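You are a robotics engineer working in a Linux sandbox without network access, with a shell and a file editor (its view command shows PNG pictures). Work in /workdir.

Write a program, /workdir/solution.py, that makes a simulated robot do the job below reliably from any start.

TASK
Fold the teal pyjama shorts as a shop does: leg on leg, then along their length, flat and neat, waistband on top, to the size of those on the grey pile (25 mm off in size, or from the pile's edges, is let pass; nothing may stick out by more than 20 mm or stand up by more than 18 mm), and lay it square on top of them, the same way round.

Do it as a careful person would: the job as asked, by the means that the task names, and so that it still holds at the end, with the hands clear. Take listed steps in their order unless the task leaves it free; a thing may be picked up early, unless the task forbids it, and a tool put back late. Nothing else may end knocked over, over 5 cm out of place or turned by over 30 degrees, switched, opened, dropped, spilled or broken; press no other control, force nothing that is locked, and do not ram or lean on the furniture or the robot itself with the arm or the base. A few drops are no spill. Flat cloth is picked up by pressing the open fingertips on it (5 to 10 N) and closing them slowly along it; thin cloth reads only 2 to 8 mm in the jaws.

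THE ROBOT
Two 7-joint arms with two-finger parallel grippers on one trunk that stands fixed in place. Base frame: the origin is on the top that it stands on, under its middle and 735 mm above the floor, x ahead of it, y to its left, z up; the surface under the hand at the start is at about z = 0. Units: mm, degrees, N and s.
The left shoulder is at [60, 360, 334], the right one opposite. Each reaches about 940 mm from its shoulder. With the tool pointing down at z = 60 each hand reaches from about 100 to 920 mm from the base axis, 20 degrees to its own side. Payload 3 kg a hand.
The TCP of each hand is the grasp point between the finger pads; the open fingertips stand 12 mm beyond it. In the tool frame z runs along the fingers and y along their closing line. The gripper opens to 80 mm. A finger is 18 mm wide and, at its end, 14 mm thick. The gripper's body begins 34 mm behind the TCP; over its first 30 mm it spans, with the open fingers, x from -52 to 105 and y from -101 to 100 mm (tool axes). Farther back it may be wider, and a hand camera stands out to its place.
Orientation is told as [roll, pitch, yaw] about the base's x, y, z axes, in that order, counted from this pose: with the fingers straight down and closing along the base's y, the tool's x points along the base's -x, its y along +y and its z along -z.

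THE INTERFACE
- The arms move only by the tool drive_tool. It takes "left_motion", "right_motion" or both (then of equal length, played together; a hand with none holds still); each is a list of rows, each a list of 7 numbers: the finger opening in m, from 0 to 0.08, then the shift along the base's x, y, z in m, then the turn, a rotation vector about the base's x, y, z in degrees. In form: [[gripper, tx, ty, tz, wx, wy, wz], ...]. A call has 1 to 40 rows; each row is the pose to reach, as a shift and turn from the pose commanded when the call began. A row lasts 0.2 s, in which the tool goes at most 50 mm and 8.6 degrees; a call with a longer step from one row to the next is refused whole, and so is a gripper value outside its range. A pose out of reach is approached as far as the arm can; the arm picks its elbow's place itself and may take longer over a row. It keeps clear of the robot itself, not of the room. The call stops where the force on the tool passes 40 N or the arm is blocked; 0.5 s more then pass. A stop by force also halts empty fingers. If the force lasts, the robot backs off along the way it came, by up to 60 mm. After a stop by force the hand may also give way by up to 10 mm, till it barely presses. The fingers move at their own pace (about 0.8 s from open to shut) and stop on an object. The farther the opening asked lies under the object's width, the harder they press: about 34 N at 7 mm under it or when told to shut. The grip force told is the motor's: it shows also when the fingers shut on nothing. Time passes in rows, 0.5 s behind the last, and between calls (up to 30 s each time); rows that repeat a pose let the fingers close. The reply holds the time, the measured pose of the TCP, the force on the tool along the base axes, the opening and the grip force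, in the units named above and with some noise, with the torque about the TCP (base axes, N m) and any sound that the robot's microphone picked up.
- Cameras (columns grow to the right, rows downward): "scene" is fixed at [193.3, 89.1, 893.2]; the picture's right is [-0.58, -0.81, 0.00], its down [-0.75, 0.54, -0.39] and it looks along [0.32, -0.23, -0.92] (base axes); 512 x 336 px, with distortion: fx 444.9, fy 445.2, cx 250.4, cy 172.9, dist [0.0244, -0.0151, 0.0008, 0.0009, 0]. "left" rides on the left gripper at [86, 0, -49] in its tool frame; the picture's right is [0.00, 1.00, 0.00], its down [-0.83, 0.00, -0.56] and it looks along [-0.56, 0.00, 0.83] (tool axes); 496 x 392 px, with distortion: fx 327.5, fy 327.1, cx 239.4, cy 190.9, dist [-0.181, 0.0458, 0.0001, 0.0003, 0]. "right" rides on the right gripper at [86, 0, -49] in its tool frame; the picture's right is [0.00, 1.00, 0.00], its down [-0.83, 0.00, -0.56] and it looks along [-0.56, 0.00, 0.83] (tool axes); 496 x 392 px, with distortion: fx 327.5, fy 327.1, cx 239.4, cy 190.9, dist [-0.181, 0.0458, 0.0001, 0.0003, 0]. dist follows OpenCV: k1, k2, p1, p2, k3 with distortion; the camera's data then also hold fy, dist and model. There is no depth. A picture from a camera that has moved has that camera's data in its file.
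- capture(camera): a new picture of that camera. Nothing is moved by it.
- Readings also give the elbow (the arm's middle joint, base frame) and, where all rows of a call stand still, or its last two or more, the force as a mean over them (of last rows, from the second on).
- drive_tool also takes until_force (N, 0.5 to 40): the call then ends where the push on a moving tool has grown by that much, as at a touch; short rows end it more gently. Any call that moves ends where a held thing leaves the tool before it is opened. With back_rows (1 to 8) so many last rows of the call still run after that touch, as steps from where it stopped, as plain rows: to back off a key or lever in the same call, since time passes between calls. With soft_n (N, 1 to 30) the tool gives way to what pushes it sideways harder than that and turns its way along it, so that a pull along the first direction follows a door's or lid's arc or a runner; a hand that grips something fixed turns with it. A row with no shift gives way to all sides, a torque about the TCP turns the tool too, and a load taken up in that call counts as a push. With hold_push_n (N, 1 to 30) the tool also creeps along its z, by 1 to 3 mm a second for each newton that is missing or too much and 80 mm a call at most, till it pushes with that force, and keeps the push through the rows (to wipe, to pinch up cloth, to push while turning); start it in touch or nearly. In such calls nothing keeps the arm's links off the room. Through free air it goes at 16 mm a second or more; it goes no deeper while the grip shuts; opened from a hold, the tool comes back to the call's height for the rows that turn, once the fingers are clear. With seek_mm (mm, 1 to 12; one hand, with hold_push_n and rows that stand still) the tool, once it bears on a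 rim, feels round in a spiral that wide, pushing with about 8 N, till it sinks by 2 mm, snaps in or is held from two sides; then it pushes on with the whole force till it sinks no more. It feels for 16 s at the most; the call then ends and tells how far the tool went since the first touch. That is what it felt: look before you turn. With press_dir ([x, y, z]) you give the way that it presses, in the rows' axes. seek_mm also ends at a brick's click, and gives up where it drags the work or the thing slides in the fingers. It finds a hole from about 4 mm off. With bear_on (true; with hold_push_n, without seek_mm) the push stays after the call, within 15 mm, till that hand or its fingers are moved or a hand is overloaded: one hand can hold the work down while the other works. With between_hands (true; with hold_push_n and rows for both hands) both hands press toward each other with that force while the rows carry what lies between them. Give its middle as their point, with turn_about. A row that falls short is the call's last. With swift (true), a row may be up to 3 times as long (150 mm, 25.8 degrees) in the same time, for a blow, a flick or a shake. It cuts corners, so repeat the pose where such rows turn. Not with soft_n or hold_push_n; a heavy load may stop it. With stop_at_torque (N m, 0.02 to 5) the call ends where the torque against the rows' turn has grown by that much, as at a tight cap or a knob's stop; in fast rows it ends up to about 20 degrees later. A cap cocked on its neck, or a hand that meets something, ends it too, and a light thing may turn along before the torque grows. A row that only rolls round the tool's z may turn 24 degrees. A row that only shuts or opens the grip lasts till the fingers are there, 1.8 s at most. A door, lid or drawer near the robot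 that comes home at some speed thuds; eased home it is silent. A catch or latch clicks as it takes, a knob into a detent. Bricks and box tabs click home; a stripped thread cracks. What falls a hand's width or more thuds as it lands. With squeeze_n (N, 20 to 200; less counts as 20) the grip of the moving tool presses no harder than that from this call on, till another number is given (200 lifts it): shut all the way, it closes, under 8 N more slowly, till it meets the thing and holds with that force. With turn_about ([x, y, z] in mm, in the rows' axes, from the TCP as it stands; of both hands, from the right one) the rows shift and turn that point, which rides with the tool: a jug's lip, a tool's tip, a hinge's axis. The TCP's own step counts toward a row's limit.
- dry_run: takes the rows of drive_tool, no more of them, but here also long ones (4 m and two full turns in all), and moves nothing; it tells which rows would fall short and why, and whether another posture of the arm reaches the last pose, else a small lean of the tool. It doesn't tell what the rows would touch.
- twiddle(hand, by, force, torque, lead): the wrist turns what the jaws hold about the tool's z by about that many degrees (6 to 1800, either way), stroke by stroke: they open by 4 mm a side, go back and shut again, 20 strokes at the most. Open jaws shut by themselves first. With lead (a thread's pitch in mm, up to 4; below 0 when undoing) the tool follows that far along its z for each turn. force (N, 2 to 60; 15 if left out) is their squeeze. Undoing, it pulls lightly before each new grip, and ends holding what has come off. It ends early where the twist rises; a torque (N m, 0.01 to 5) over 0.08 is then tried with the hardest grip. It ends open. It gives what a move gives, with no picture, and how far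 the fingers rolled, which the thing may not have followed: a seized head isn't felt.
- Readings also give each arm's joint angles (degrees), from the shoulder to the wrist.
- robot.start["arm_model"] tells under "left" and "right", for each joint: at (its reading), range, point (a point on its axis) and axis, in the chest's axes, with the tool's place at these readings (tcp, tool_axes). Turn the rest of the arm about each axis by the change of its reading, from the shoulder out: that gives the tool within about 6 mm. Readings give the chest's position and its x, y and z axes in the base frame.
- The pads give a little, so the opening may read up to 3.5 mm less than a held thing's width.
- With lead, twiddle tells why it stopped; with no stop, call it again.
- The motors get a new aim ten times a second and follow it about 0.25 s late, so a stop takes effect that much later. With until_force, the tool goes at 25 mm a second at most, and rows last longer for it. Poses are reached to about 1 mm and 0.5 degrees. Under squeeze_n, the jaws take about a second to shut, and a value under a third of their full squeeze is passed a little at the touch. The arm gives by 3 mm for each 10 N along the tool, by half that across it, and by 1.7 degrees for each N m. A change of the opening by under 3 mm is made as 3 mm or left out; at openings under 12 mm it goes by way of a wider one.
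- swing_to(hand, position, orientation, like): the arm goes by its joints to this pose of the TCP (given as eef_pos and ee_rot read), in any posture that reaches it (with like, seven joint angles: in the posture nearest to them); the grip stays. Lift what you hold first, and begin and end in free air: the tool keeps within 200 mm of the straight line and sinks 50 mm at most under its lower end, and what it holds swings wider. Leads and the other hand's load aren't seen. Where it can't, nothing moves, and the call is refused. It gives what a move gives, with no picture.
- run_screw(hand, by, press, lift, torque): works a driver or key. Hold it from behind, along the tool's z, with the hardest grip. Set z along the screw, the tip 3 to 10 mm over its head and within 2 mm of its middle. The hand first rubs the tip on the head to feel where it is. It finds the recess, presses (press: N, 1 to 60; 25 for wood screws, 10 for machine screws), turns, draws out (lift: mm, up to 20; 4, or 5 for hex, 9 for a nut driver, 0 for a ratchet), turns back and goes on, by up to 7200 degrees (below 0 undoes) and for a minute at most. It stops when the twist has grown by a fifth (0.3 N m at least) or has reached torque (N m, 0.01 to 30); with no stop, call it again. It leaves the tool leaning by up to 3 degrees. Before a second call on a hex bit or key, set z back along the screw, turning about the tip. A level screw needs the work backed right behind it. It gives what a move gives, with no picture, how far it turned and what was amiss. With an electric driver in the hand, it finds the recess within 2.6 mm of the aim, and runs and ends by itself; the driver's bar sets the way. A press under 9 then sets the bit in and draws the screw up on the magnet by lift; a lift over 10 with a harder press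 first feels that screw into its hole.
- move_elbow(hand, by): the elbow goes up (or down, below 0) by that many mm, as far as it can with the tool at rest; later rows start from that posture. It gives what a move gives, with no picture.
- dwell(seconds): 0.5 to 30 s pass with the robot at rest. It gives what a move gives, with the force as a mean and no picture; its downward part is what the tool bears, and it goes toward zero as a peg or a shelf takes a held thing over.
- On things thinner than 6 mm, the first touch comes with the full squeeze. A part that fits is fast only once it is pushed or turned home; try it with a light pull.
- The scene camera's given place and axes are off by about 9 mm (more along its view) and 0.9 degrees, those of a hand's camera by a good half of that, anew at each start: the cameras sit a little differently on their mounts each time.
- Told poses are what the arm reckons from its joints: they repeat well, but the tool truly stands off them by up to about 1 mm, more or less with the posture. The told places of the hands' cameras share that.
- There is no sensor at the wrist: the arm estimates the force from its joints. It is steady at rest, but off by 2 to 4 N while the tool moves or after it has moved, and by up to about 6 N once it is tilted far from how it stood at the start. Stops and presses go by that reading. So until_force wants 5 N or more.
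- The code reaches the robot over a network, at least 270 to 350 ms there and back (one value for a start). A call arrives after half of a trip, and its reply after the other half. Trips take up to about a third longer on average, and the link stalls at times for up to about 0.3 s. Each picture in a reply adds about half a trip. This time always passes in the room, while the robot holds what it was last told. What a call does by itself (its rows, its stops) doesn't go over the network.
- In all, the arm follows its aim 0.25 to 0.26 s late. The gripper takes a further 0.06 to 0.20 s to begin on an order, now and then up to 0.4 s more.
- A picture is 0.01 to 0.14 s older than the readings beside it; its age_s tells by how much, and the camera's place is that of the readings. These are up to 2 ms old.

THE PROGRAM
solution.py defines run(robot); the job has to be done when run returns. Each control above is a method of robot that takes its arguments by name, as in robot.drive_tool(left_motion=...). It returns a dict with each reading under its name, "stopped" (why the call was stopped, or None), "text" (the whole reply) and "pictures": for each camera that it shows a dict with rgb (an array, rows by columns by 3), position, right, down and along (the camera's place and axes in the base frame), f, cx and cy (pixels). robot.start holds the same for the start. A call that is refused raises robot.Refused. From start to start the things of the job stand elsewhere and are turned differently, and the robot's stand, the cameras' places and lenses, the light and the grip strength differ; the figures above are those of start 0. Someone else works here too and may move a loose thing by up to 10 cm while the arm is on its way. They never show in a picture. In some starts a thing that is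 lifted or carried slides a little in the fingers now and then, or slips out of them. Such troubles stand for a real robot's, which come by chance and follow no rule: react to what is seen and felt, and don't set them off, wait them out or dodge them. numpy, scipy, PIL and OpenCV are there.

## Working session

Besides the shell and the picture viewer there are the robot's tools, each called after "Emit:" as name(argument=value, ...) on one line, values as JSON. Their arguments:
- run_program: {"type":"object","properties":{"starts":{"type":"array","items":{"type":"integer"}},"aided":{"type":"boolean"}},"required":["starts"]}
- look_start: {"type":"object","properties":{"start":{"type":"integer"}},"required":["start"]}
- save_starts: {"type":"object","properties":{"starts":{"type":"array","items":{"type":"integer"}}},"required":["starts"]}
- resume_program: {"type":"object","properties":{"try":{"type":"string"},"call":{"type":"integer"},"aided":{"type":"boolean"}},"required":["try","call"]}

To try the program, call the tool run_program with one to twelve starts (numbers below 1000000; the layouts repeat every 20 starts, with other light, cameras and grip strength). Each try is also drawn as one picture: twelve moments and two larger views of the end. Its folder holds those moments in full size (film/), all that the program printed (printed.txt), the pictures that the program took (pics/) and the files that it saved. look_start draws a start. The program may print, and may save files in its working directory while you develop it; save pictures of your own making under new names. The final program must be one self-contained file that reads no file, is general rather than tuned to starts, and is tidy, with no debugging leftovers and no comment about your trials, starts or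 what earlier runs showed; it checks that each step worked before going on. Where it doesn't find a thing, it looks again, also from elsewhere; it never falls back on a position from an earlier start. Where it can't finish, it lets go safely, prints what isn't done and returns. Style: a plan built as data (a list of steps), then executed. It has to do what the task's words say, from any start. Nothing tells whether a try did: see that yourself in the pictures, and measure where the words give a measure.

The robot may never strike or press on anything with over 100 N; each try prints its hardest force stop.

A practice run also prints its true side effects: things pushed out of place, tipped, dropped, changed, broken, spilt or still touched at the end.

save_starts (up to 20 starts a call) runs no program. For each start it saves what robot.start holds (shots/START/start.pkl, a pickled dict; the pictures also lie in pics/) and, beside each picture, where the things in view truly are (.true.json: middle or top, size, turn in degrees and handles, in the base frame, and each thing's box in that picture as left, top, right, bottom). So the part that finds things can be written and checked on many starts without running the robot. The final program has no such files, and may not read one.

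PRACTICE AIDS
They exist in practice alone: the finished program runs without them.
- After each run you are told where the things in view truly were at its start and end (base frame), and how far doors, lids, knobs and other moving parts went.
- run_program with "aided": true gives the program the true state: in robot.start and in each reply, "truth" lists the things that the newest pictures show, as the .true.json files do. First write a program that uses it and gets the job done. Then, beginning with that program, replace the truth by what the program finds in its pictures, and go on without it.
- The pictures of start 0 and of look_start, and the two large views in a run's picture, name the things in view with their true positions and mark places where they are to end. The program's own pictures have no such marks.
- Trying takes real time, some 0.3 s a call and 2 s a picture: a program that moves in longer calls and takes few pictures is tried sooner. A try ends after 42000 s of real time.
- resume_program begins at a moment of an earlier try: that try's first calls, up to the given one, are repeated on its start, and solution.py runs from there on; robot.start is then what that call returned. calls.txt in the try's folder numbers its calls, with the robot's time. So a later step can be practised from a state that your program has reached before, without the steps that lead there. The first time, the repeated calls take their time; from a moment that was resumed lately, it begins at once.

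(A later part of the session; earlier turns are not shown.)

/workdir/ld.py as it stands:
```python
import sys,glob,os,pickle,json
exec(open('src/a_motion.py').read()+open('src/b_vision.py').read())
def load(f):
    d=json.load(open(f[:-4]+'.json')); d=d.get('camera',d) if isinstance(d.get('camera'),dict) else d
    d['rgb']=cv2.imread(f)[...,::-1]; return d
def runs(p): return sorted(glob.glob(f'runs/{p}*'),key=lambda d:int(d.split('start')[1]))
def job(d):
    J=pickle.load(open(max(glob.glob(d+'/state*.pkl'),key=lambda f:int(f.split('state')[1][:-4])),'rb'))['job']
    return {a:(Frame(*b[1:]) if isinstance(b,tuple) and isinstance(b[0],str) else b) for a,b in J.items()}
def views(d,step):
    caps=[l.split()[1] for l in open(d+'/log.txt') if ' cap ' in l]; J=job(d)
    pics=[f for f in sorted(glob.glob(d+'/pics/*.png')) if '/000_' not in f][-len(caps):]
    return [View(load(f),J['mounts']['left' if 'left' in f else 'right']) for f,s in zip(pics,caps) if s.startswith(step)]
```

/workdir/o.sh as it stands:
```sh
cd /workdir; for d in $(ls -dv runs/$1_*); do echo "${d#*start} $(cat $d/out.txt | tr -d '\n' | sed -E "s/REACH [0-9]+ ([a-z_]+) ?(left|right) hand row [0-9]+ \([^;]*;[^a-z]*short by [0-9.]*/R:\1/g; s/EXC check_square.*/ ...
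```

Emit:
run_program(starts=[60,61,70,71,72,74,75,76,78,82,85,87], aided=true)

```text
start 60: the program ran to its end; ended at 306 s after 185 calls; force stops 0; side effects: none; picture: runs/060_start60/film.png
truly, at the start (base frame, mm): teal pyjama shorts middle [464.0, -69.0, 10.0], its own corners (two of the hem, then the upper outer ends) [[696.0, -391.0, 13.0], [708.0, 244.0, 13.0], [227.0, 135.0, 14.0], [219.0, -258.0, 18.0]], the middle of its top edge [222.0, -64.0, 9.0], 100% lying open; pressing board middle [462.0, -69.0, 4.0], turned 89.0 degrees; folded grey shorts middle [507.0, 490.0, 24.0], turned 97.0 degrees; folded grey shorts middle [514.0, 488.0, 8.0], turned 95.0 degrees
truly, at the end (base frame, mm): teal pyjama shorts middle [528.0, 472.0, 40.0], its own corners (two of the hem, then the upper outer ends) [[448.0, 632.0, 36.0], [431.0, 619.0, 42.0], [371.0, 513.0, 34.0], [371.0, 516.0, 46.0]], the middle of its top edge [393.0, 320.0, 42.0], 32% lying open; pressing board middle [462.0, -69.0, 4.0], turned 89.0 degrees; folded grey shorts middle [507.0, 490.0, 24.0], turned 97.0 degrees; folded grey shorts middle [514.0, 488.0, 8.0], turned 95.0 degrees
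Off the pile's near, right, far and left edge: 1, 4, 10, -4 mm. Off its length and width: 9, -8 mm. Sticking out: 11 mm.

start 61: the program ran to its end; ended at 341 s after 210 calls; force stops 0; side effects: none; picture: runs/060_start61/film.png
truly, at the start (base frame, mm): teal pyjama shorts middle [448.0, -98.0, 10.0], its own corners (two of the hem, then the upper outer ends) [[686.0, -416.0, 13.0], [686.0, 219.0, 13.0], [207.0, 101.0, 14.0], [207.0, -293.0, 18.0]], the middle of its top edge [206.0, -98.0, 9.0], 100% lying open; pressing board middle [446.0, -98.0, 4.0], turned 90.0 degrees; folded grey shorts middle [482.0, 442.0, 24.0], turned 85.0 degrees; folded grey shorts middle [489.0, 436.0, 8.0], turned 82.0 degrees
truly, at the end (base frame, mm): teal pyjama shorts middle [493.0, 421.0, 40.0], its own corners (two of the hem, then the upper outer ends) [[451.0, 564.0, 33.0], [428.0, 595.0, 39.0], [341.0, 493.0, 34.0], [354.0, 497.0, 48.0]], the middle of its top edge [331.0, 301.0, 41.0], 32% lying open; pressing board middle [446.0, -98.0, 4.0], turned 90.0 degrees; folded grey shorts middle [482.0, 442.0, 24.0], turned 85.0 degrees; folded grey shorts middle [489.0, 436.0, 8.0], turned 82.0 degrees
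Off the pile's near, right, far and left edge: -7, 4, 7, -8 mm. Off its length and width: 13, -12 mm. Sticking out: 17 mm.

start 70: the program ran to its end; ended at 345 s after 207 calls; force stops 1, the hardest at 40 N; side effects: none; picture: runs/060_start70/film.png
truly, at the start (base frame, mm): teal pyjama shorts middle [469.0, -49.0, 10.0], its own corners (two of the hem, then the upper outer ends) [[707.0, -367.0, 13.0], [708.0, 268.0, 13.0], [228.0, 150.0, 14.0], [228.0, -243.0, 18.0]], the middle of its top edge [227.0, -48.0, 9.0], 100% lying open; folded grey shorts middle [504.0, 504.0, 24.0], turned 101.0 degrees; folded grey shorts middle [510.0, 500.0, 8.0], turned 98.0 degrees; pressing board middle [467.0, -49.0, 4.0], turned 90.0 degrees
truly, at the end (base frame, mm): teal pyjama shorts middle [528.0, 482.0, 40.0], its own corners (two of the hem, then the upper outer ends) [[442.0, 638.0, 34.0], [416.0, 634.0, 41.0], [368.0, 505.0, 34.0], [370.0, 511.0, 44.0]], the middle of its top edge [410.0, 319.0, 44.0], 33% lying open; pressing board middle [467.0, -49.0, 4.0], turned 90.0 degrees; folded grey shorts middle [504.0, 504.0, 24.0], turned 101.0 degrees; folded grey shorts middle [510.0, 500.0, 8.0], turned 98.0 degrees
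Off the pile's near, right, far and left edge: 5, -4, 12, -11 mm. Off its length and width: 6, -7 mm. Sticking out: 12 mm.

start 71: the program ran to its end; ended at 316 s after 184 calls; force stops 1, the hardest at 40 N; side effects: none; picture: runs/060_start71/film.png
truly, at the start (base frame, mm): teal pyjama shorts middle [463.0, -47.0, 10.0], its own corners (two of the hem, then the upper outer ends) [[711.0, -357.0, 13.0], [691.0, 277.0, 13.0], [215.0, 144.0, 14.0], [228.0, -250.0, 18.0]], the middle of its top edge [221.0, -55.0, 9.0], 100% lying open; folded grey shorts middle [517.0, 510.0, 24.0], turned 87.0 degrees; pressing board middle [461.0, -47.0, 4.0], turned 92.0 degrees; folded grey shorts middle [525.0, 507.0, 8.0], turned 84.0 degrees
truly, at the end (base frame, mm): teal pyjama shorts middle [532.0, 490.0, 40.0], its own corners (two of the hem, then the upper outer ends) [[490.0, 659.0, 34.0], [486.0, 665.0, 56.0], [382.0, 552.0, 33.0], [384.0, 558.0, 45.0]], the middle of its top edge [372.0, 361.0, 43.0], 32% lying open; pressing board middle [461.0, -47.0, 4.0], turned 92.0 degrees; folded grey shorts middle [517.0, 510.0, 24.0], turned 87.0 degrees; folded grey shorts middle [525.0, 507.0, 8.0], turned 84.0 degrees
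Off the pile's near, right, far and left edge: -1, 4, 5, 4 mm. Off its length and width: 6, 0 mm. Sticking out: 6 mm.

start 72: the program ran to its end; ended at 355 s after 202 calls; force stops 0; side effects: none; picture: runs/060_start72/film.png
truly, at the start (base frame, mm): teal pyjama shorts middle [452.0, -59.0, 10.0], its own corners (two of the hem, then the upper outer ends) [[688.0, -378.0, 13.0], [692.0, 256.0, 13.0], [212.0, 141.0, 14.0], [210.0, -252.0, 18.0]], the middle of its top edge [210.0, -58.0, 9.0], 100% lying open; pressing board middle [450.0, -59.0, 4.0], turned 90.0 degrees; folded grey shorts middle [509.0, 495.0, 24.0], turned 97.0 degrees; folded grey shorts middle [515.0, 493.0, 8.0], turned 95.0 degrees
truly, at the end (base frame, mm): teal pyjama shorts middle [522.0, 477.0, 40.0], its own corners (two of the hem, then the upper outer ends) [[435.0, 629.0, 33.0], [426.0, 638.0, 45.0], [365.0, 513.0, 33.0], [371.0, 521.0, 45.0]], the middle of its top edge [395.0, 325.0, 44.0], 32% lying open; pressing board middle [450.0, -59.0, 4.0], turned 90.0 degrees; folded grey shorts middle [509.0, 495.0, 24.0], turned 97.0 degrees; folded grey shorts middle [515.0, 493.0, 8.0], turned 95.0 degrees
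Off the pile's near, right, far and left edge: -1, 5, 1, -2 mm. Off its length and width: 2, -7 mm. Sticking out: 15 mm.

start 74: the program ran to its end; ended at 345 s after 210 calls; force stops 0; side effects: none; picture: runs/060_start74/film.png
truly, at the start (base frame, mm): teal pyjama shorts middle [443.0, -54.0, 10.0], its own corners (two of the hem, then the upper outer ends) [[661.0, -386.0, 13.0], [700.0, 248.0, 13.0], [214.0, 159.0, 14.0], [190.0, -234.0, 18.0]], the middle of its top edge [201.0, -39.0, 9.0], 100% lying open; folded grey shorts middle [532.0, 526.0, 24.0], turned 92.0 degrees; folded grey shorts middle [540.0, 527.0, 8.0], turned 90.0 degrees; pressing board middle [441.0, -54.0, 4.0], turned 86.0 degrees
truly, at the end (base frame, mm): teal pyjama shorts middle [555.0, 505.0, 40.0], its own corners (two of the hem, then the upper outer ends) [[491.0, 677.0, 36.0], [468.0, 676.0, 41.0], [405.0, 552.0, 35.0], [411.0, 561.0, 43.0]], the middle of its top edge [413.0, 366.0, 43.0], 32% lying open; pressing board middle [441.0, -54.0, 4.0], turned 86.0 degrees; folded grey shorts middle [533.0, 526.0, 24.0], turned 92.0 degrees; folded grey shorts middle [540.0, 527.0, 8.0], turned 90.0 degrees
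Off the pile's near, right, far and left edge: 8, -1, 15, -3 mm. Off its length and width: 7, -2 mm. Sticking out: 17 mm.

start 75: the program ran to its end; ended at 329 s after 187 calls; force stops 0; side effects: none; picture: runs/060_start75/film.png
truly, at the start (base frame, mm): teal pyjama shorts middle [424.0, -37.0, 10.0], its own corners (two of the hem, then the upper outer ends) [[662.0, -354.0, 13.0], [662.0, 280.0, 13.0], [182.0, 161.0, 14.0], [183.0, -232.0, 18.0]], the middle of its top edge [182.0, -37.0, 9.0], 100% lying open; folded grey shorts middle [483.0, 513.0, 24.0], turned 94.0 degrees; folded grey shorts middle [490.0, 513.0, 8.0], turned 92.0 degrees; pressing board middle [422.0, -37.0, 4.0], turned 90.0 degrees
truly, at the end (base frame, mm): teal pyjama shorts middle [498.0, 497.0, 40.0], its own corners (two of the hem, then the upper outer ends) [[455.0, 641.0, 33.0], [408.0, 661.0, 38.0], [347.0, 540.0, 34.0], [348.0, 551.0, 48.0]], the middle of its top edge [361.0, 354.0, 45.0], 32% lying open; pressing board middle [422.0, -37.0, 4.0], turned 90.0 degrees; folded grey shorts middle [483.0, 513.0, 24.0], turned 94.0 degrees; folded grey shorts middle [490.0, 513.0, 8.0], turned 92.0 degrees
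Off the pile's near, right, far and left edge: 2, 8, 6, 1 mm. Off its length and width: 4, -7 mm. Sticking out: 13 mm.

start 76: the program ran to its end; ended at 324 s after 189 calls; force stops 0; side effects: none; picture: runs/060_start76/film.png
truly, at the start (base frame, mm): teal pyjama shorts middle [453.0, -169.0, 10.0], its own corners (two of the hem, then the upper outer ends) [[705.0, -476.0, 13.0], [677.0, 158.0, 13.0], [203.0, 18.0, 14.0], [221.0, -375.0, 18.0]], the middle of its top edge [212.0, -180.0, 9.0], 100% lying open; pressing board middle [451.0, -169.0, 4.0], turned 93.0 degrees
truly, at the end (base frame, mm): teal pyjama shorts middle [471.0, 383.0, 40.0], its own corners (two of the hem, then the upper outer ends) [[429.0, 559.0, 33.0], [423.0, 563.0, 47.0], [325.0, 454.0, 34.0], [326.0, 455.0, 48.0]], the middle of its top edge [305.0, 262.0, 44.0], 32% lying open; pressing board middle [451.0, -169.0, 4.0], turned 93.0 degrees; folded grey shorts middle [456.0, 402.0, 24.0], turned 86.0 degrees; folded grey shorts middle [464.0, 397.0, 8.0], turned 83.0 degrees
Off the pile's near, right, far and left edge: -3, 4, 5, 5 mm. Off its length and width: 8, 1 mm. Sticking out: 7 mm.

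start 78: the program ran to its end; ended at 170 s after 91 calls; force stops 1, the hardest at 40 N; side effects: none; picture: runs/060_start78/film.png
truly, at the start (base frame, mm): teal pyjama shorts middle [448.0, -61.0, 10.0], its own corners (two of the hem, then the upper outer ends) [[668.0, -391.0, 13.0], [704.0, 243.0, 13.0], [218.0, 151.0, 14.0], [197.0, -242.0, 18.0]], the middle of its top edge [207.0, -47.0, 9.0], 100% lying open; pressing board middle [446.0, -61.0, 4.0], turned 87.0 degrees; folded grey shorts middle [448.0, 497.0, 24.0], turned 95.0 degrees; folded grey shorts middle [455.0, 496.0, 8.0], turned 92.0 degrees
truly, at the end (base frame, mm): teal pyjama shorts middle [453.0, 88.0, 13.0], its own corners (two of the hem, then the upper outer ends) [[690.0, 250.0, 33.0], [679.0, 248.0, 9.0], [222.0, 154.0, 9.0], [215.0, 147.0, 23.0]], the middle of its top edge [212.0, -42.0, 19.0], 49% lying open; pressing board middle [446.0, -61.0, 4.0], turned 87.0 degrees; folded grey shorts middle [448.0, 497.0, 24.0], turned 95.0 degrees; folded grey shorts middle [455.0, 496.0, 8.0], turned 92.0 degrees

start 82: the program ran to its end; ended at 333 s after 190 calls; force stops 1, the hardest at 40 N; side effects: none; picture: runs/060_start82/film.png
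truly, at the start (base frame, mm): teal pyjama shorts middle [444.0, -61.0, 10.0], its own corners (two of the hem, then the upper outer ends) [[706.0, -359.0, 13.0], [656.0, 274.0, 13.0], [188.0, 118.0, 14.0], [219.0, -274.0, 18.0]], the middle of its top edge [203.0, -80.0, 9.0], 100% lying open; pressing board middle [442.0, -61.0, 4.0], turned 94.0 degrees; folded grey shorts middle [494.0, 517.0, 24.0], turned 98.0 degrees; folded grey shorts middle [501.0, 514.0, 8.0], turned 95.0 degrees
truly, at the end (base frame, mm): teal pyjama shorts middle [511.0, 498.0, 40.0], its own corners (two of the hem, then the upper outer ends) [[432.0, 668.0, 34.0], [413.0, 657.0, 40.0], [358.0, 528.0, 34.0], [358.0, 538.0, 42.0]], the middle of its top edge [384.0, 344.0, 44.0], 33% lying open; pressing board middle [442.0, -61.0, 4.0], turned 94.0 degrees; folded grey shorts middle [494.0, 517.0, 24.0], turned 98.0 degrees; folded grey shorts middle [501.0, 514.0, 8.0], turned 95.0 degrees
Off the pile's near, right, far and left edge: 2, 2, 6, 1 mm. Off its length and width: 3, -1 mm. Sticking out: 13 mm.

start 85: the program ran to its end; ended at 318 s after 184 calls; force stops 0; side effects: none; picture: runs/060_start85/film.png
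truly, at the start (base frame, mm): teal pyjama shorts middle [468.0, -31.0, 10.0], its own corners (two of the hem, then the upper outer ends) [[708.0, -347.0, 13.0], [704.0, 287.0, 13.0], [226.0, 166.0, 14.0], [228.0, -227.0, 18.0]], the middle of its top edge [226.0, -32.0, 9.0], 100% lying open; pressing board middle [466.0, -31.0, 4.0], turned 90.0 degrees; folded grey shorts middle [514.0, 519.0, 24.0], turned 94.0 degrees; folded grey shorts middle [521.0, 519.0, 8.0], turned 92.0 degrees
truly, at the end (base frame, mm): teal pyjama shorts middle [532.0, 499.0, 41.0], its own corners (two of the hem, then the upper outer ends) [[463.0, 667.0, 41.0], [440.0, 653.0, 34.0], [375.0, 543.0, 34.0], [380.0, 549.0, 46.0]], the middle of its top edge [393.0, 352.0, 45.0], 33% lying open; pressing board middle [466.0, -31.0, 4.0], turned 90.0 degrees; folded grey shorts middle [514.0, 519.0, 24.0], turned 94.0 degrees; folded grey shorts middle [521.0, 519.0, 8.0], turned 92.0 degrees
Off the pile's near, right, far and left edge: 1, 1, 5, -2 mm. Off its length and width: 4, -3 mm. Sticking out: 10 mm.

start 87: the program ran to its end; ended at 336 s after 185 calls; force stops 0; side effects: none; picture: runs/060_start87/film.png
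truly, at the start (base frame, mm): teal pyjama shorts middle [422.0, -32.0, 10.0], its own corners (two of the hem, then the upper outer ends) [[659.0, -350.0, 13.0], [662.0, 285.0, 13.0], [182.0, 168.0, 14.0], [181.0, -226.0, 18.0]], the middle of its top edge [181.0, -31.0, 9.0], 100% lying open; pressing board middle [421.0, -32.0, 4.0], turned 90.0 degrees; folded grey shorts middle [493.0, 493.0, 24.0], turned 91.0 degrees; folded grey shorts middle [501.0, 496.0, 8.0], turned 89.0 degrees
truly, at the end (base frame, mm): teal pyjama shorts middle [512.0, 469.0, 41.0], its own corners (two of the hem, then the upper outer ends) [[450.0, 629.0, 34.0], [425.0, 630.0, 38.0], [356.0, 525.0, 34.0], [359.0, 523.0, 47.0]], the middle of its top edge [362.0, 330.0, 40.0], 32% lying open; pressing board middle [421.0, -32.0, 4.0], turned 90.0 degrees; folded grey shorts middle [493.0, 493.0, 24.0], turned 91.0 degrees; folded grey shorts middle [501.0, 496.0, 8.0], turned 89.0 degrees
Off the pile's near, right, far and left edge: 1, -0, 11, -16 mm. Off its length and width: 11, -16 mm. Sticking out: 12 mm.
```

```bash
cd /workdir && bash o.sh 060 | sed 's/ *STOP [0-9]* \([a-z_]*\) [0-9]* (\([a-z]*\) hand): the force on the too*l*/ S:\1:\2/g'; tail -c 330 runs/060_start78/out.txt; grep -v '  dry' runs/060_start78/log.txt | tail -8 | sed 's/stopped in row \([0-9]*\)[^|]*/STOP\1 /; s/| l [^|]*//' | cut -c1-150; for d in runs/060_* runs/055_*; do python3 - $d <<'E'
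import re,sys
L=[(l.split()[1],)+tuple(map(int,re.findall(r' e (-?\d+)',l))) for l in open(sys.argv[1]+'/log.txt') if '| r' in l]
a=max(L,key=lambda x:x[1]); b=min(L,key=lambda x:x[2]); print(sys.argv[1][-2:],a[0][:7],a[1],b[2],end='; ')
E
done; Z=.62 python3 fin.py 060
```

```text
60   459,333 454,322 13,206 -4,190 a0.49  sc 7.3 nip 7.0 up take 95 6.6 4.1 D32 peak 54 u230/52 c 93,307 75,296 4,198 4,201 n 4,3
61   471,316 451,321 3,201 -4,193 a0.48  sc 8.4 nip 9.3 up take 99 5.1 8.2 D32 peak 60 u253/58 peak 58 u234/56 peak 60 u253/59 c 94,277 68,305 -7,194 5,200 n 4,2
70   457,336 456,322 16,208 -6,191 a0.49  sc 4.0 nip 6.4 up take 94 5.8 3.7 D56 peak 56 u265/58 peak 57 u245/59 peak 59 u240/60 c 100,304 74,304 4,186 7,191 n 12,-5
71  REACH 53 fold_legs left hand row 4 (row 4: joint 1, 4 at its end (1 is at the shoulder); sh  460,334 438,327 12,204 -4,194 a0.48  sc 6.2 nip 8.1 up take 95 7.4 3.7 D32 peak 51 u254/56 c 101,308 97,313 1,193 3,200 n 4,2
72   469,313 448,324 12,207 -3,194 a0.48  sc 7.3 nip 10.1 nip 10.1 nip 10.8 nip 10.8 up take 113 10.8 5.9 D40 peak 57 u146/55 c 80,302 72,312 -3,195 4,202 n 5,5
74   456,341 452,324 12,207 -7,195 a0.49  sc 8.1 nip 6.3 up take 97 6.1 7.6  R:draw_home mm and 0.0 d D56 peak 58 u263/59 peak 57 u263/57 peak 57 u235/56 c 98,312 75,311 9,189 15,198 n 12,3
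75   459,333 449,323 13,207 -6,193 a0.48  sc 10.8 nip 11.2 up take 99 6.6 8.8 D32 peak 53 u262/54 c 117,290 71,312 3,195 5,206 n 6,9
76   462,326 449,323 14,207 -5,193 a0.48  sc 7.0 nip 8.2 up take 101 6.8 3.8 D32 peak 54 u265/56 c 97,312 91,316 3,199 4,200 n -0,6
78   465,325 455,322 3,202 -4,196 a0.49  hv9 sc 11.1 S:take_fold_line:right take 88 61.6 11.1 EXC take_fold_line 88 Failed('stopped in row 3 (right hand): the force on the tool passed its limit at 40 N (the readings are from after the stop); the commanded pose is now the measured one') [969, 8
82  REACH 57 fold_legs left hand row 4 (row 4: joint 1, 4, 7 at its end (1 is at the shoulder);  REACH 59 fold_legs left hand row 1 (row 1: joint 1, 4, 7 at its end (1 is at the shoulder);  452,346 449,323 15,207 -7,194 a0.49  sc 8.2 nip 5.9 up take 99 5.6 7.9 D48 peak 54 u256/54 c 95,319 75,310 4,189 5,199 n 6,3
85   463,337 449,326 12,205 -4,199 a0.49  sc 8.5 nip 6.5 up take 94 5.8 8.2 D48 peak 55 u141/56 c 94,310 71,297 -0,191 5,197 n 7,-1
87   460,327 451,324 15,207 -4,190 a0.48  sc 4.5 nip 5.7 up take 97 5.7 4.2 D32 peak 55 u223/56 c 98,295 73,297 3,193 6,191 n 6,-2
 a0.49
  hv9 sc 11.1  STOP 88 take_fold_line 3 (right hand): the force on the tool take 88 61.6 11.1 EXC take_fold_line 88 Failed('stopped in row 3 (right hand): the force on the tool passed its limit at 40 N (the readings are from after the stop); the commanded pose is now the measured one') [969, 873, 774, 582, 952, 571, 155]
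84 take_fold_line cap right 690,251,33 680,249,9 222,154,9 215,148,23 top 37.0
85 take_fold_line drive_tool t 157.8  | r 458 -35 26.9 r 8 0 -3 f 2 -1 0 w 46.3 e -232
86 take_fold_line drive_tool t 160.0 STOP7 | r 459 -36 24.9 r 7 0 -3 f 0 0 0 w 46.3 e -231
87 take_fold_line drive_tool t 164.0  | r 460 -17 24.7 r 15 -0 -3 f 2 -1 2 w 11.1 e -253
88 take_fold_line drive_tool t 165.4 STOP3 | r 460 -18 26.6 r 15 -0 -3 f 1 0 3 w 11.1 e -253
89 take_fold_line drive_tool t 166.5  | r 459 -17 25.1 r 15 0 -3 f 1 -1 2 w 11.1 e -253
90 take_fold_line drive_tool t 167.9  | r 459 -16 27.1 r 15 -0 -3 f 2 2 5 w 29.2 e -253
91 take_fold_line drive_tool t 169.7  | r 459 -17 209.3 r 15 -0 -3 f 1 -0 -0 w 30.2 e -302
60 pat_edg 606 -386; 61 fold_le 538 -464; 70 draw_ho 432 -379; 71 lift 539 -381; 72 check_f 430 -377; 74 draw_ho 471 -380; 75 fold_le 421 -384; 76 fold_le 472 -510; 78 find_pi 402 -380; 82 pat_edg 615 -382; 85 lay 449 -381; 87 fold_le 429 -378; 63 draw_ho 420 -378; 68 fold_le 540 -417; 69 check_f 438 -377; 76 pat_edg 570 -510; 82 draw_ho 437 -383; 84 check_f 432 -380; 85 draw_ho 449 -381; 86 fold_le 471 -385; 87 check_f 431 -378; 93 fold_le 520 -382; 97 check_f 433 -380; 99 check_f 462 -379; 
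```

View /workdir/pics/m.png

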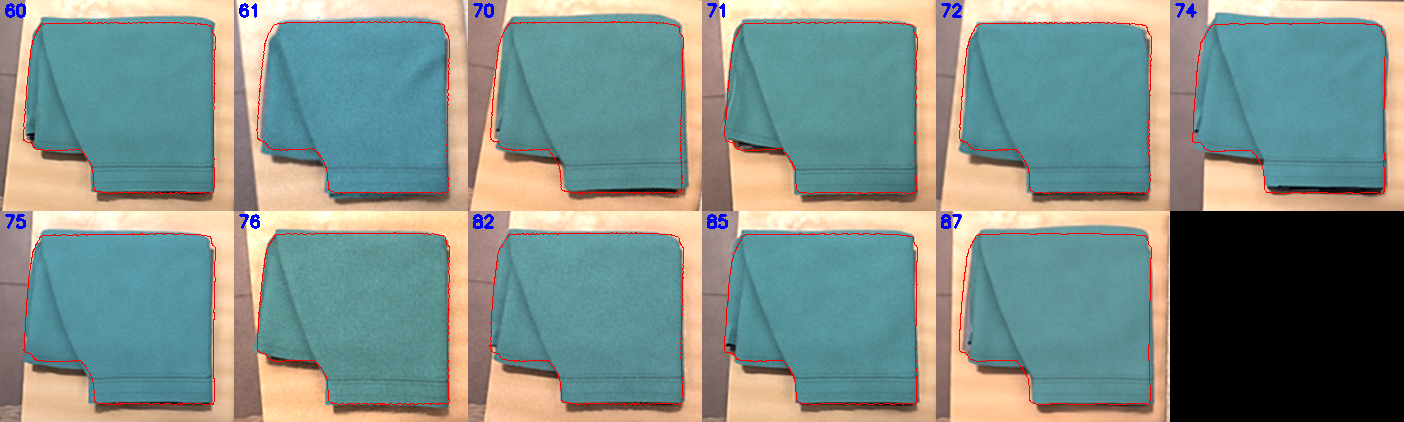

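```bash
cd /workdir && cat src/a_motion.py && cat final.sh && ls runs | tail -5
```

```text
"""Fold the teal shorts leg on leg, then across, and lay them on the grey pile.

Lengths are in mm and angles in degrees, in the base frame. On a garment, u runs
from the waistband along the legs and v runs to the left.
"""
import re
from collections import namedtuple
from contextlib import suppress
from itertools import permutations, product

import cv2
import numpy as np
from scipy.ndimage import map_coordinates
from scipy.optimize import least_squares
from scipy.spatial import cKDTree
from scipy.spatial.transform import Rotation
from scipy.stats import theilslopes

HANDS = ("left", "right")
SIDE = {"left": 1, "right": -1}
UP = np.array([0.0, 0.0, 1.0])

TIP = 12.0              # fingertips beyond the TCP
FINGER_THICK = 14.0
FINGER_WIDE = 18.0
OPEN = 80.0
CAMERA = np.array([-86.0, 0.0, 49.0])   # hand camera from the TCP, hand unturned
SHOULDER = (60.0, 360.0)
ELBOW_OUT = 430.0
ROW_SHIFT = 48.0
ROW_TURN = 7.5
MAX_ROWS = 40
OUT_OF_REACH = "a pose is out of reach"

Pose = namedtuple("Pose", "tip rot grip")   # the point between the fingertips, turn, opening


class Failed(Exception):
    """A step did not come out as it should."""


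class Moved(Failed):
    """The shorts are not where they were last seen."""


# ---------------------------------------------------------------- geometry

def turn(roll=0.0, pitch=0.0, yaw=0.0):
    return Rotation.from_euler("xyz", [roll, pitch, yaw], degrees=True)


def blend(a, b, t):
    swing = (b.rot * a.rot.inv()).as_rotvec()
    return Pose(a.tip + (b.tip - a.tip) * t, Rotation.from_rotvec(swing * t) * a.rot,
                a.grip + (b.grip - a.grip) * t)


def rows_between(a, b, shift, degrees):
    return max(np.linalg.norm(b.tip - a.tip) / shift, np.degrees((b.rot * a.rot.inv()).magnitude()) / degrees)


def shifted(pose, by):
    return pose._replace(tip=pose.tip + by)


def lowest(pose):
    """Height of the fingers' lowest corner."""
    return pose.tip[2] - np.abs(pose.rot.as_matrix()[2, :2]) @ [FINGER_WIDE / 2, FINGER_THICK + pose.grip / 2]


def resting(pose, z):
    return shifted(pose, (z - lowest(pose)) * UP)


def camera_pose(place, yaw, pitch=24):
    """The pose that has the hand's camera at `place`, looking down unless pitched otherwise."""
    rot = turn(0, pitch, yaw)
    return Pose(place - rot.apply(CAMERA + TIP * UP), rot, OPEN)


class Frame(namedtuple("Frame", "origin yaw")):
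    """Axes u, v lying on the table."""

    def way(self, u, v, z=0.0):
        return turn(yaw=self.yaw).apply([u, v, z])

    def point(self, u, v, z=0.0):
        return np.r_[self.origin, 0.0] + self.way(u, v, z)

    def at(self, u, v, yaw=0.0):
        return Frame(self.point(u, v)[:2], self.yaw + yaw)

    def local(self, xy):
        return (np.asarray(xy)[..., :2] - self.origin) @ turn(yaw=self.yaw).as_matrix()[:2, :2]


# ---------------------------------------------------------------- the arms

class Arms:
    """Moves the hands through absolute poses and keeps the newest readings."""

    def __init__(self, robot):
        self.robot = robot
        self.now = robot.start
        self.grip = {h: min(OPEN, self.width(h)) for h in HANDS}

    def width(self, hand):
        return self.now[hand + "_width"]

    def pose(self, hand):
        rot = turn(*self.now[hand + "_ee_rot"])
        return Pose(self.now[hand + "_eef_pos"] - rot.apply(TIP * UP), rot, self.grip[hand])

    def rows(self, hand, poses):
        tcp, back = np.array(self.now[hand + "_eef_pos"]), self.pose(hand).rot.inv()
        return [np.r_[np.clip(p.grip, 0, OPEN) / 1000, (p.tip + p.rot.apply(TIP * UP) - tcp) / 1000,
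                      (p.rot * back).as_rotvec(degrees=True)].tolist() for p in poses]

    def reaches(self, **paths):
        reply = self.robot.dry_run(**{h + "_motion": self.rows(h, p) for h, p in paths.items()})
        return "fall short" not in reply["text"]

    def play(self, paths, **options):
        """One row for each pose. Returns what cut the move short, or None.

        Cloth that settles in the jaws also ends a call; the move then goes on, and the steps check their grip."""
        while all(paths.values()):
            lead = int(max(rows_between(self.pose(h), p[0], ROW_SHIFT, ROW_TURN + 1) for h, p in paths.items()))
            paths = {h: [blend(self.pose(h), p[0], k / (lead + 1)) for k in range(1, lead + 1)] + p for h, p in paths.items()}
            self.now = self.robot.drive_tool(**{h + "_motion": self.rows(h, p[:MAX_ROWS]) for h, p in paths.items()}, **options)
            stop = self.now["stopped"] or ""
            row = re.search(r"row (\d+)", stop)
            done = max(1, int(row.group(1))) if row else MAX_ROWS
            self.grip.update({h: p[:done][-1].grip for h, p in paths.items()})
            if stop and "left the tool" not in stop:
                return stop
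            if "out of reach" in self.now["text"]:
                return OUT_OF_REACH
            paths = {h: p[done:] for h, p in paths.items()}
        return None

    def move(self, pace=40.0, ease=False, **ways):
        """Take the hands through their waypoints together, at about `pace` mm a row."""
        ways = {h: [self.pose(h)] + ([w] if isinstance(w, Pose) else list(w)) for h, w in ways.items()}
        cost = np.max([[max(rows_between(a, b, pace, ROW_TURN), abs(b.grip - a.grip) / pace, 1e-3)
                        for a, b in zip(w, w[1:])] for w in ways.values()], axis=0)
        marks = np.r_[0, np.cumsum(cost)]
        ramp = np.arange(1, 7) / 7 if ease else []
        steps = np.r_[ramp, np.ones(max(1, int(np.ceil(marks[-1])) - len(ramp))), ramp[::-1]]
        places = np.interp(np.cumsum(steps) / steps.sum() * marks[-1], marks, np.arange(len(marks)))
        legs = np.minimum(places.astype(int), len(cost) - 1)
        trouble = self.play({h: [blend(w[i], w[i + 1], s - i) for i, s in zip(legs, places)]
                             for h, w in ways.items()})
        if trouble and any(np.linalg.norm(self.pose(h).tip - w[-1].tip) > 6 for h, w in ways.items()):
            raise Failed(trouble)

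    def travel(self, hand, pose):
        """Take a free hand to a pose in free air, by a swing if its posture doesn't lead there."""
        trouble = self.play({hand: [pose]}) if self.reaches(**{hand: [pose]}) else OUT_OF_REACH
        if trouble == OUT_OF_REACH:
            self.swing(hand, pose)
            trouble = self.play({hand: [pose]})
        if trouble:
            raise Failed(trouble)

    def swing(self, hand, pose):
        angles = pose.rot.as_euler("xyz", degrees=True)
        bearing = np.degrees(np.arctan2(SHOULDER[1] - SIDE[hand] * pose.tip[1], pose.tip[0] - SHOULDER[0]))
        like = np.array([bearing, 10, 0, 115, 0, 55, bearing + SIDE[hand] * angles[2]])
        self.now = self.robot.swing_to(hand=hand, position=(pose.tip + pose.rot.apply(TIP * UP)).tolist(),
                                       orientation=angles.tolist(), like=like.tolist())

    def feel(self, hand, reach):
        """Lower a hand slowly, by `reach` at most, and give the height of what it meets."""
        pose = self.pose(hand)
        if not self.play({hand: [shifted(pose, -down * UP) for down in np.arange(1.0, reach)]}, until_force=7):
            raise Failed(f"the {hand} hand finds nothing under it")
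        return lowest(self.pose(hand)._replace(grip=self.width(hand)))

    def finish_closing(self, hand):
        """Shut the fingers, bearing down less each time that a force stop halts them."""
        for up in (0.0, 0.5, 1.5):
            if self.grip[hand] > 0:
                self.move(pace=4, **{hand: shifted(self.pose(hand), up * UP)._replace(grip=0)})

    def raise_elbows(self):
        """Bring back an elbow that has drifted out to the side, where it could meet the room."""
        for hand in HANDS:
            if self.now[hand + "_elbow"][1] * SIDE[hand] > ELBOW_OUT:
                self.now = self.robot.move_elbow(hand=hand, by=150)
cd /workdir; cat src/a_motion.py src/b_vision.py src/c_job.py > solution.py
060_start76
060_start78
060_start82
060_start85
060_start87
```

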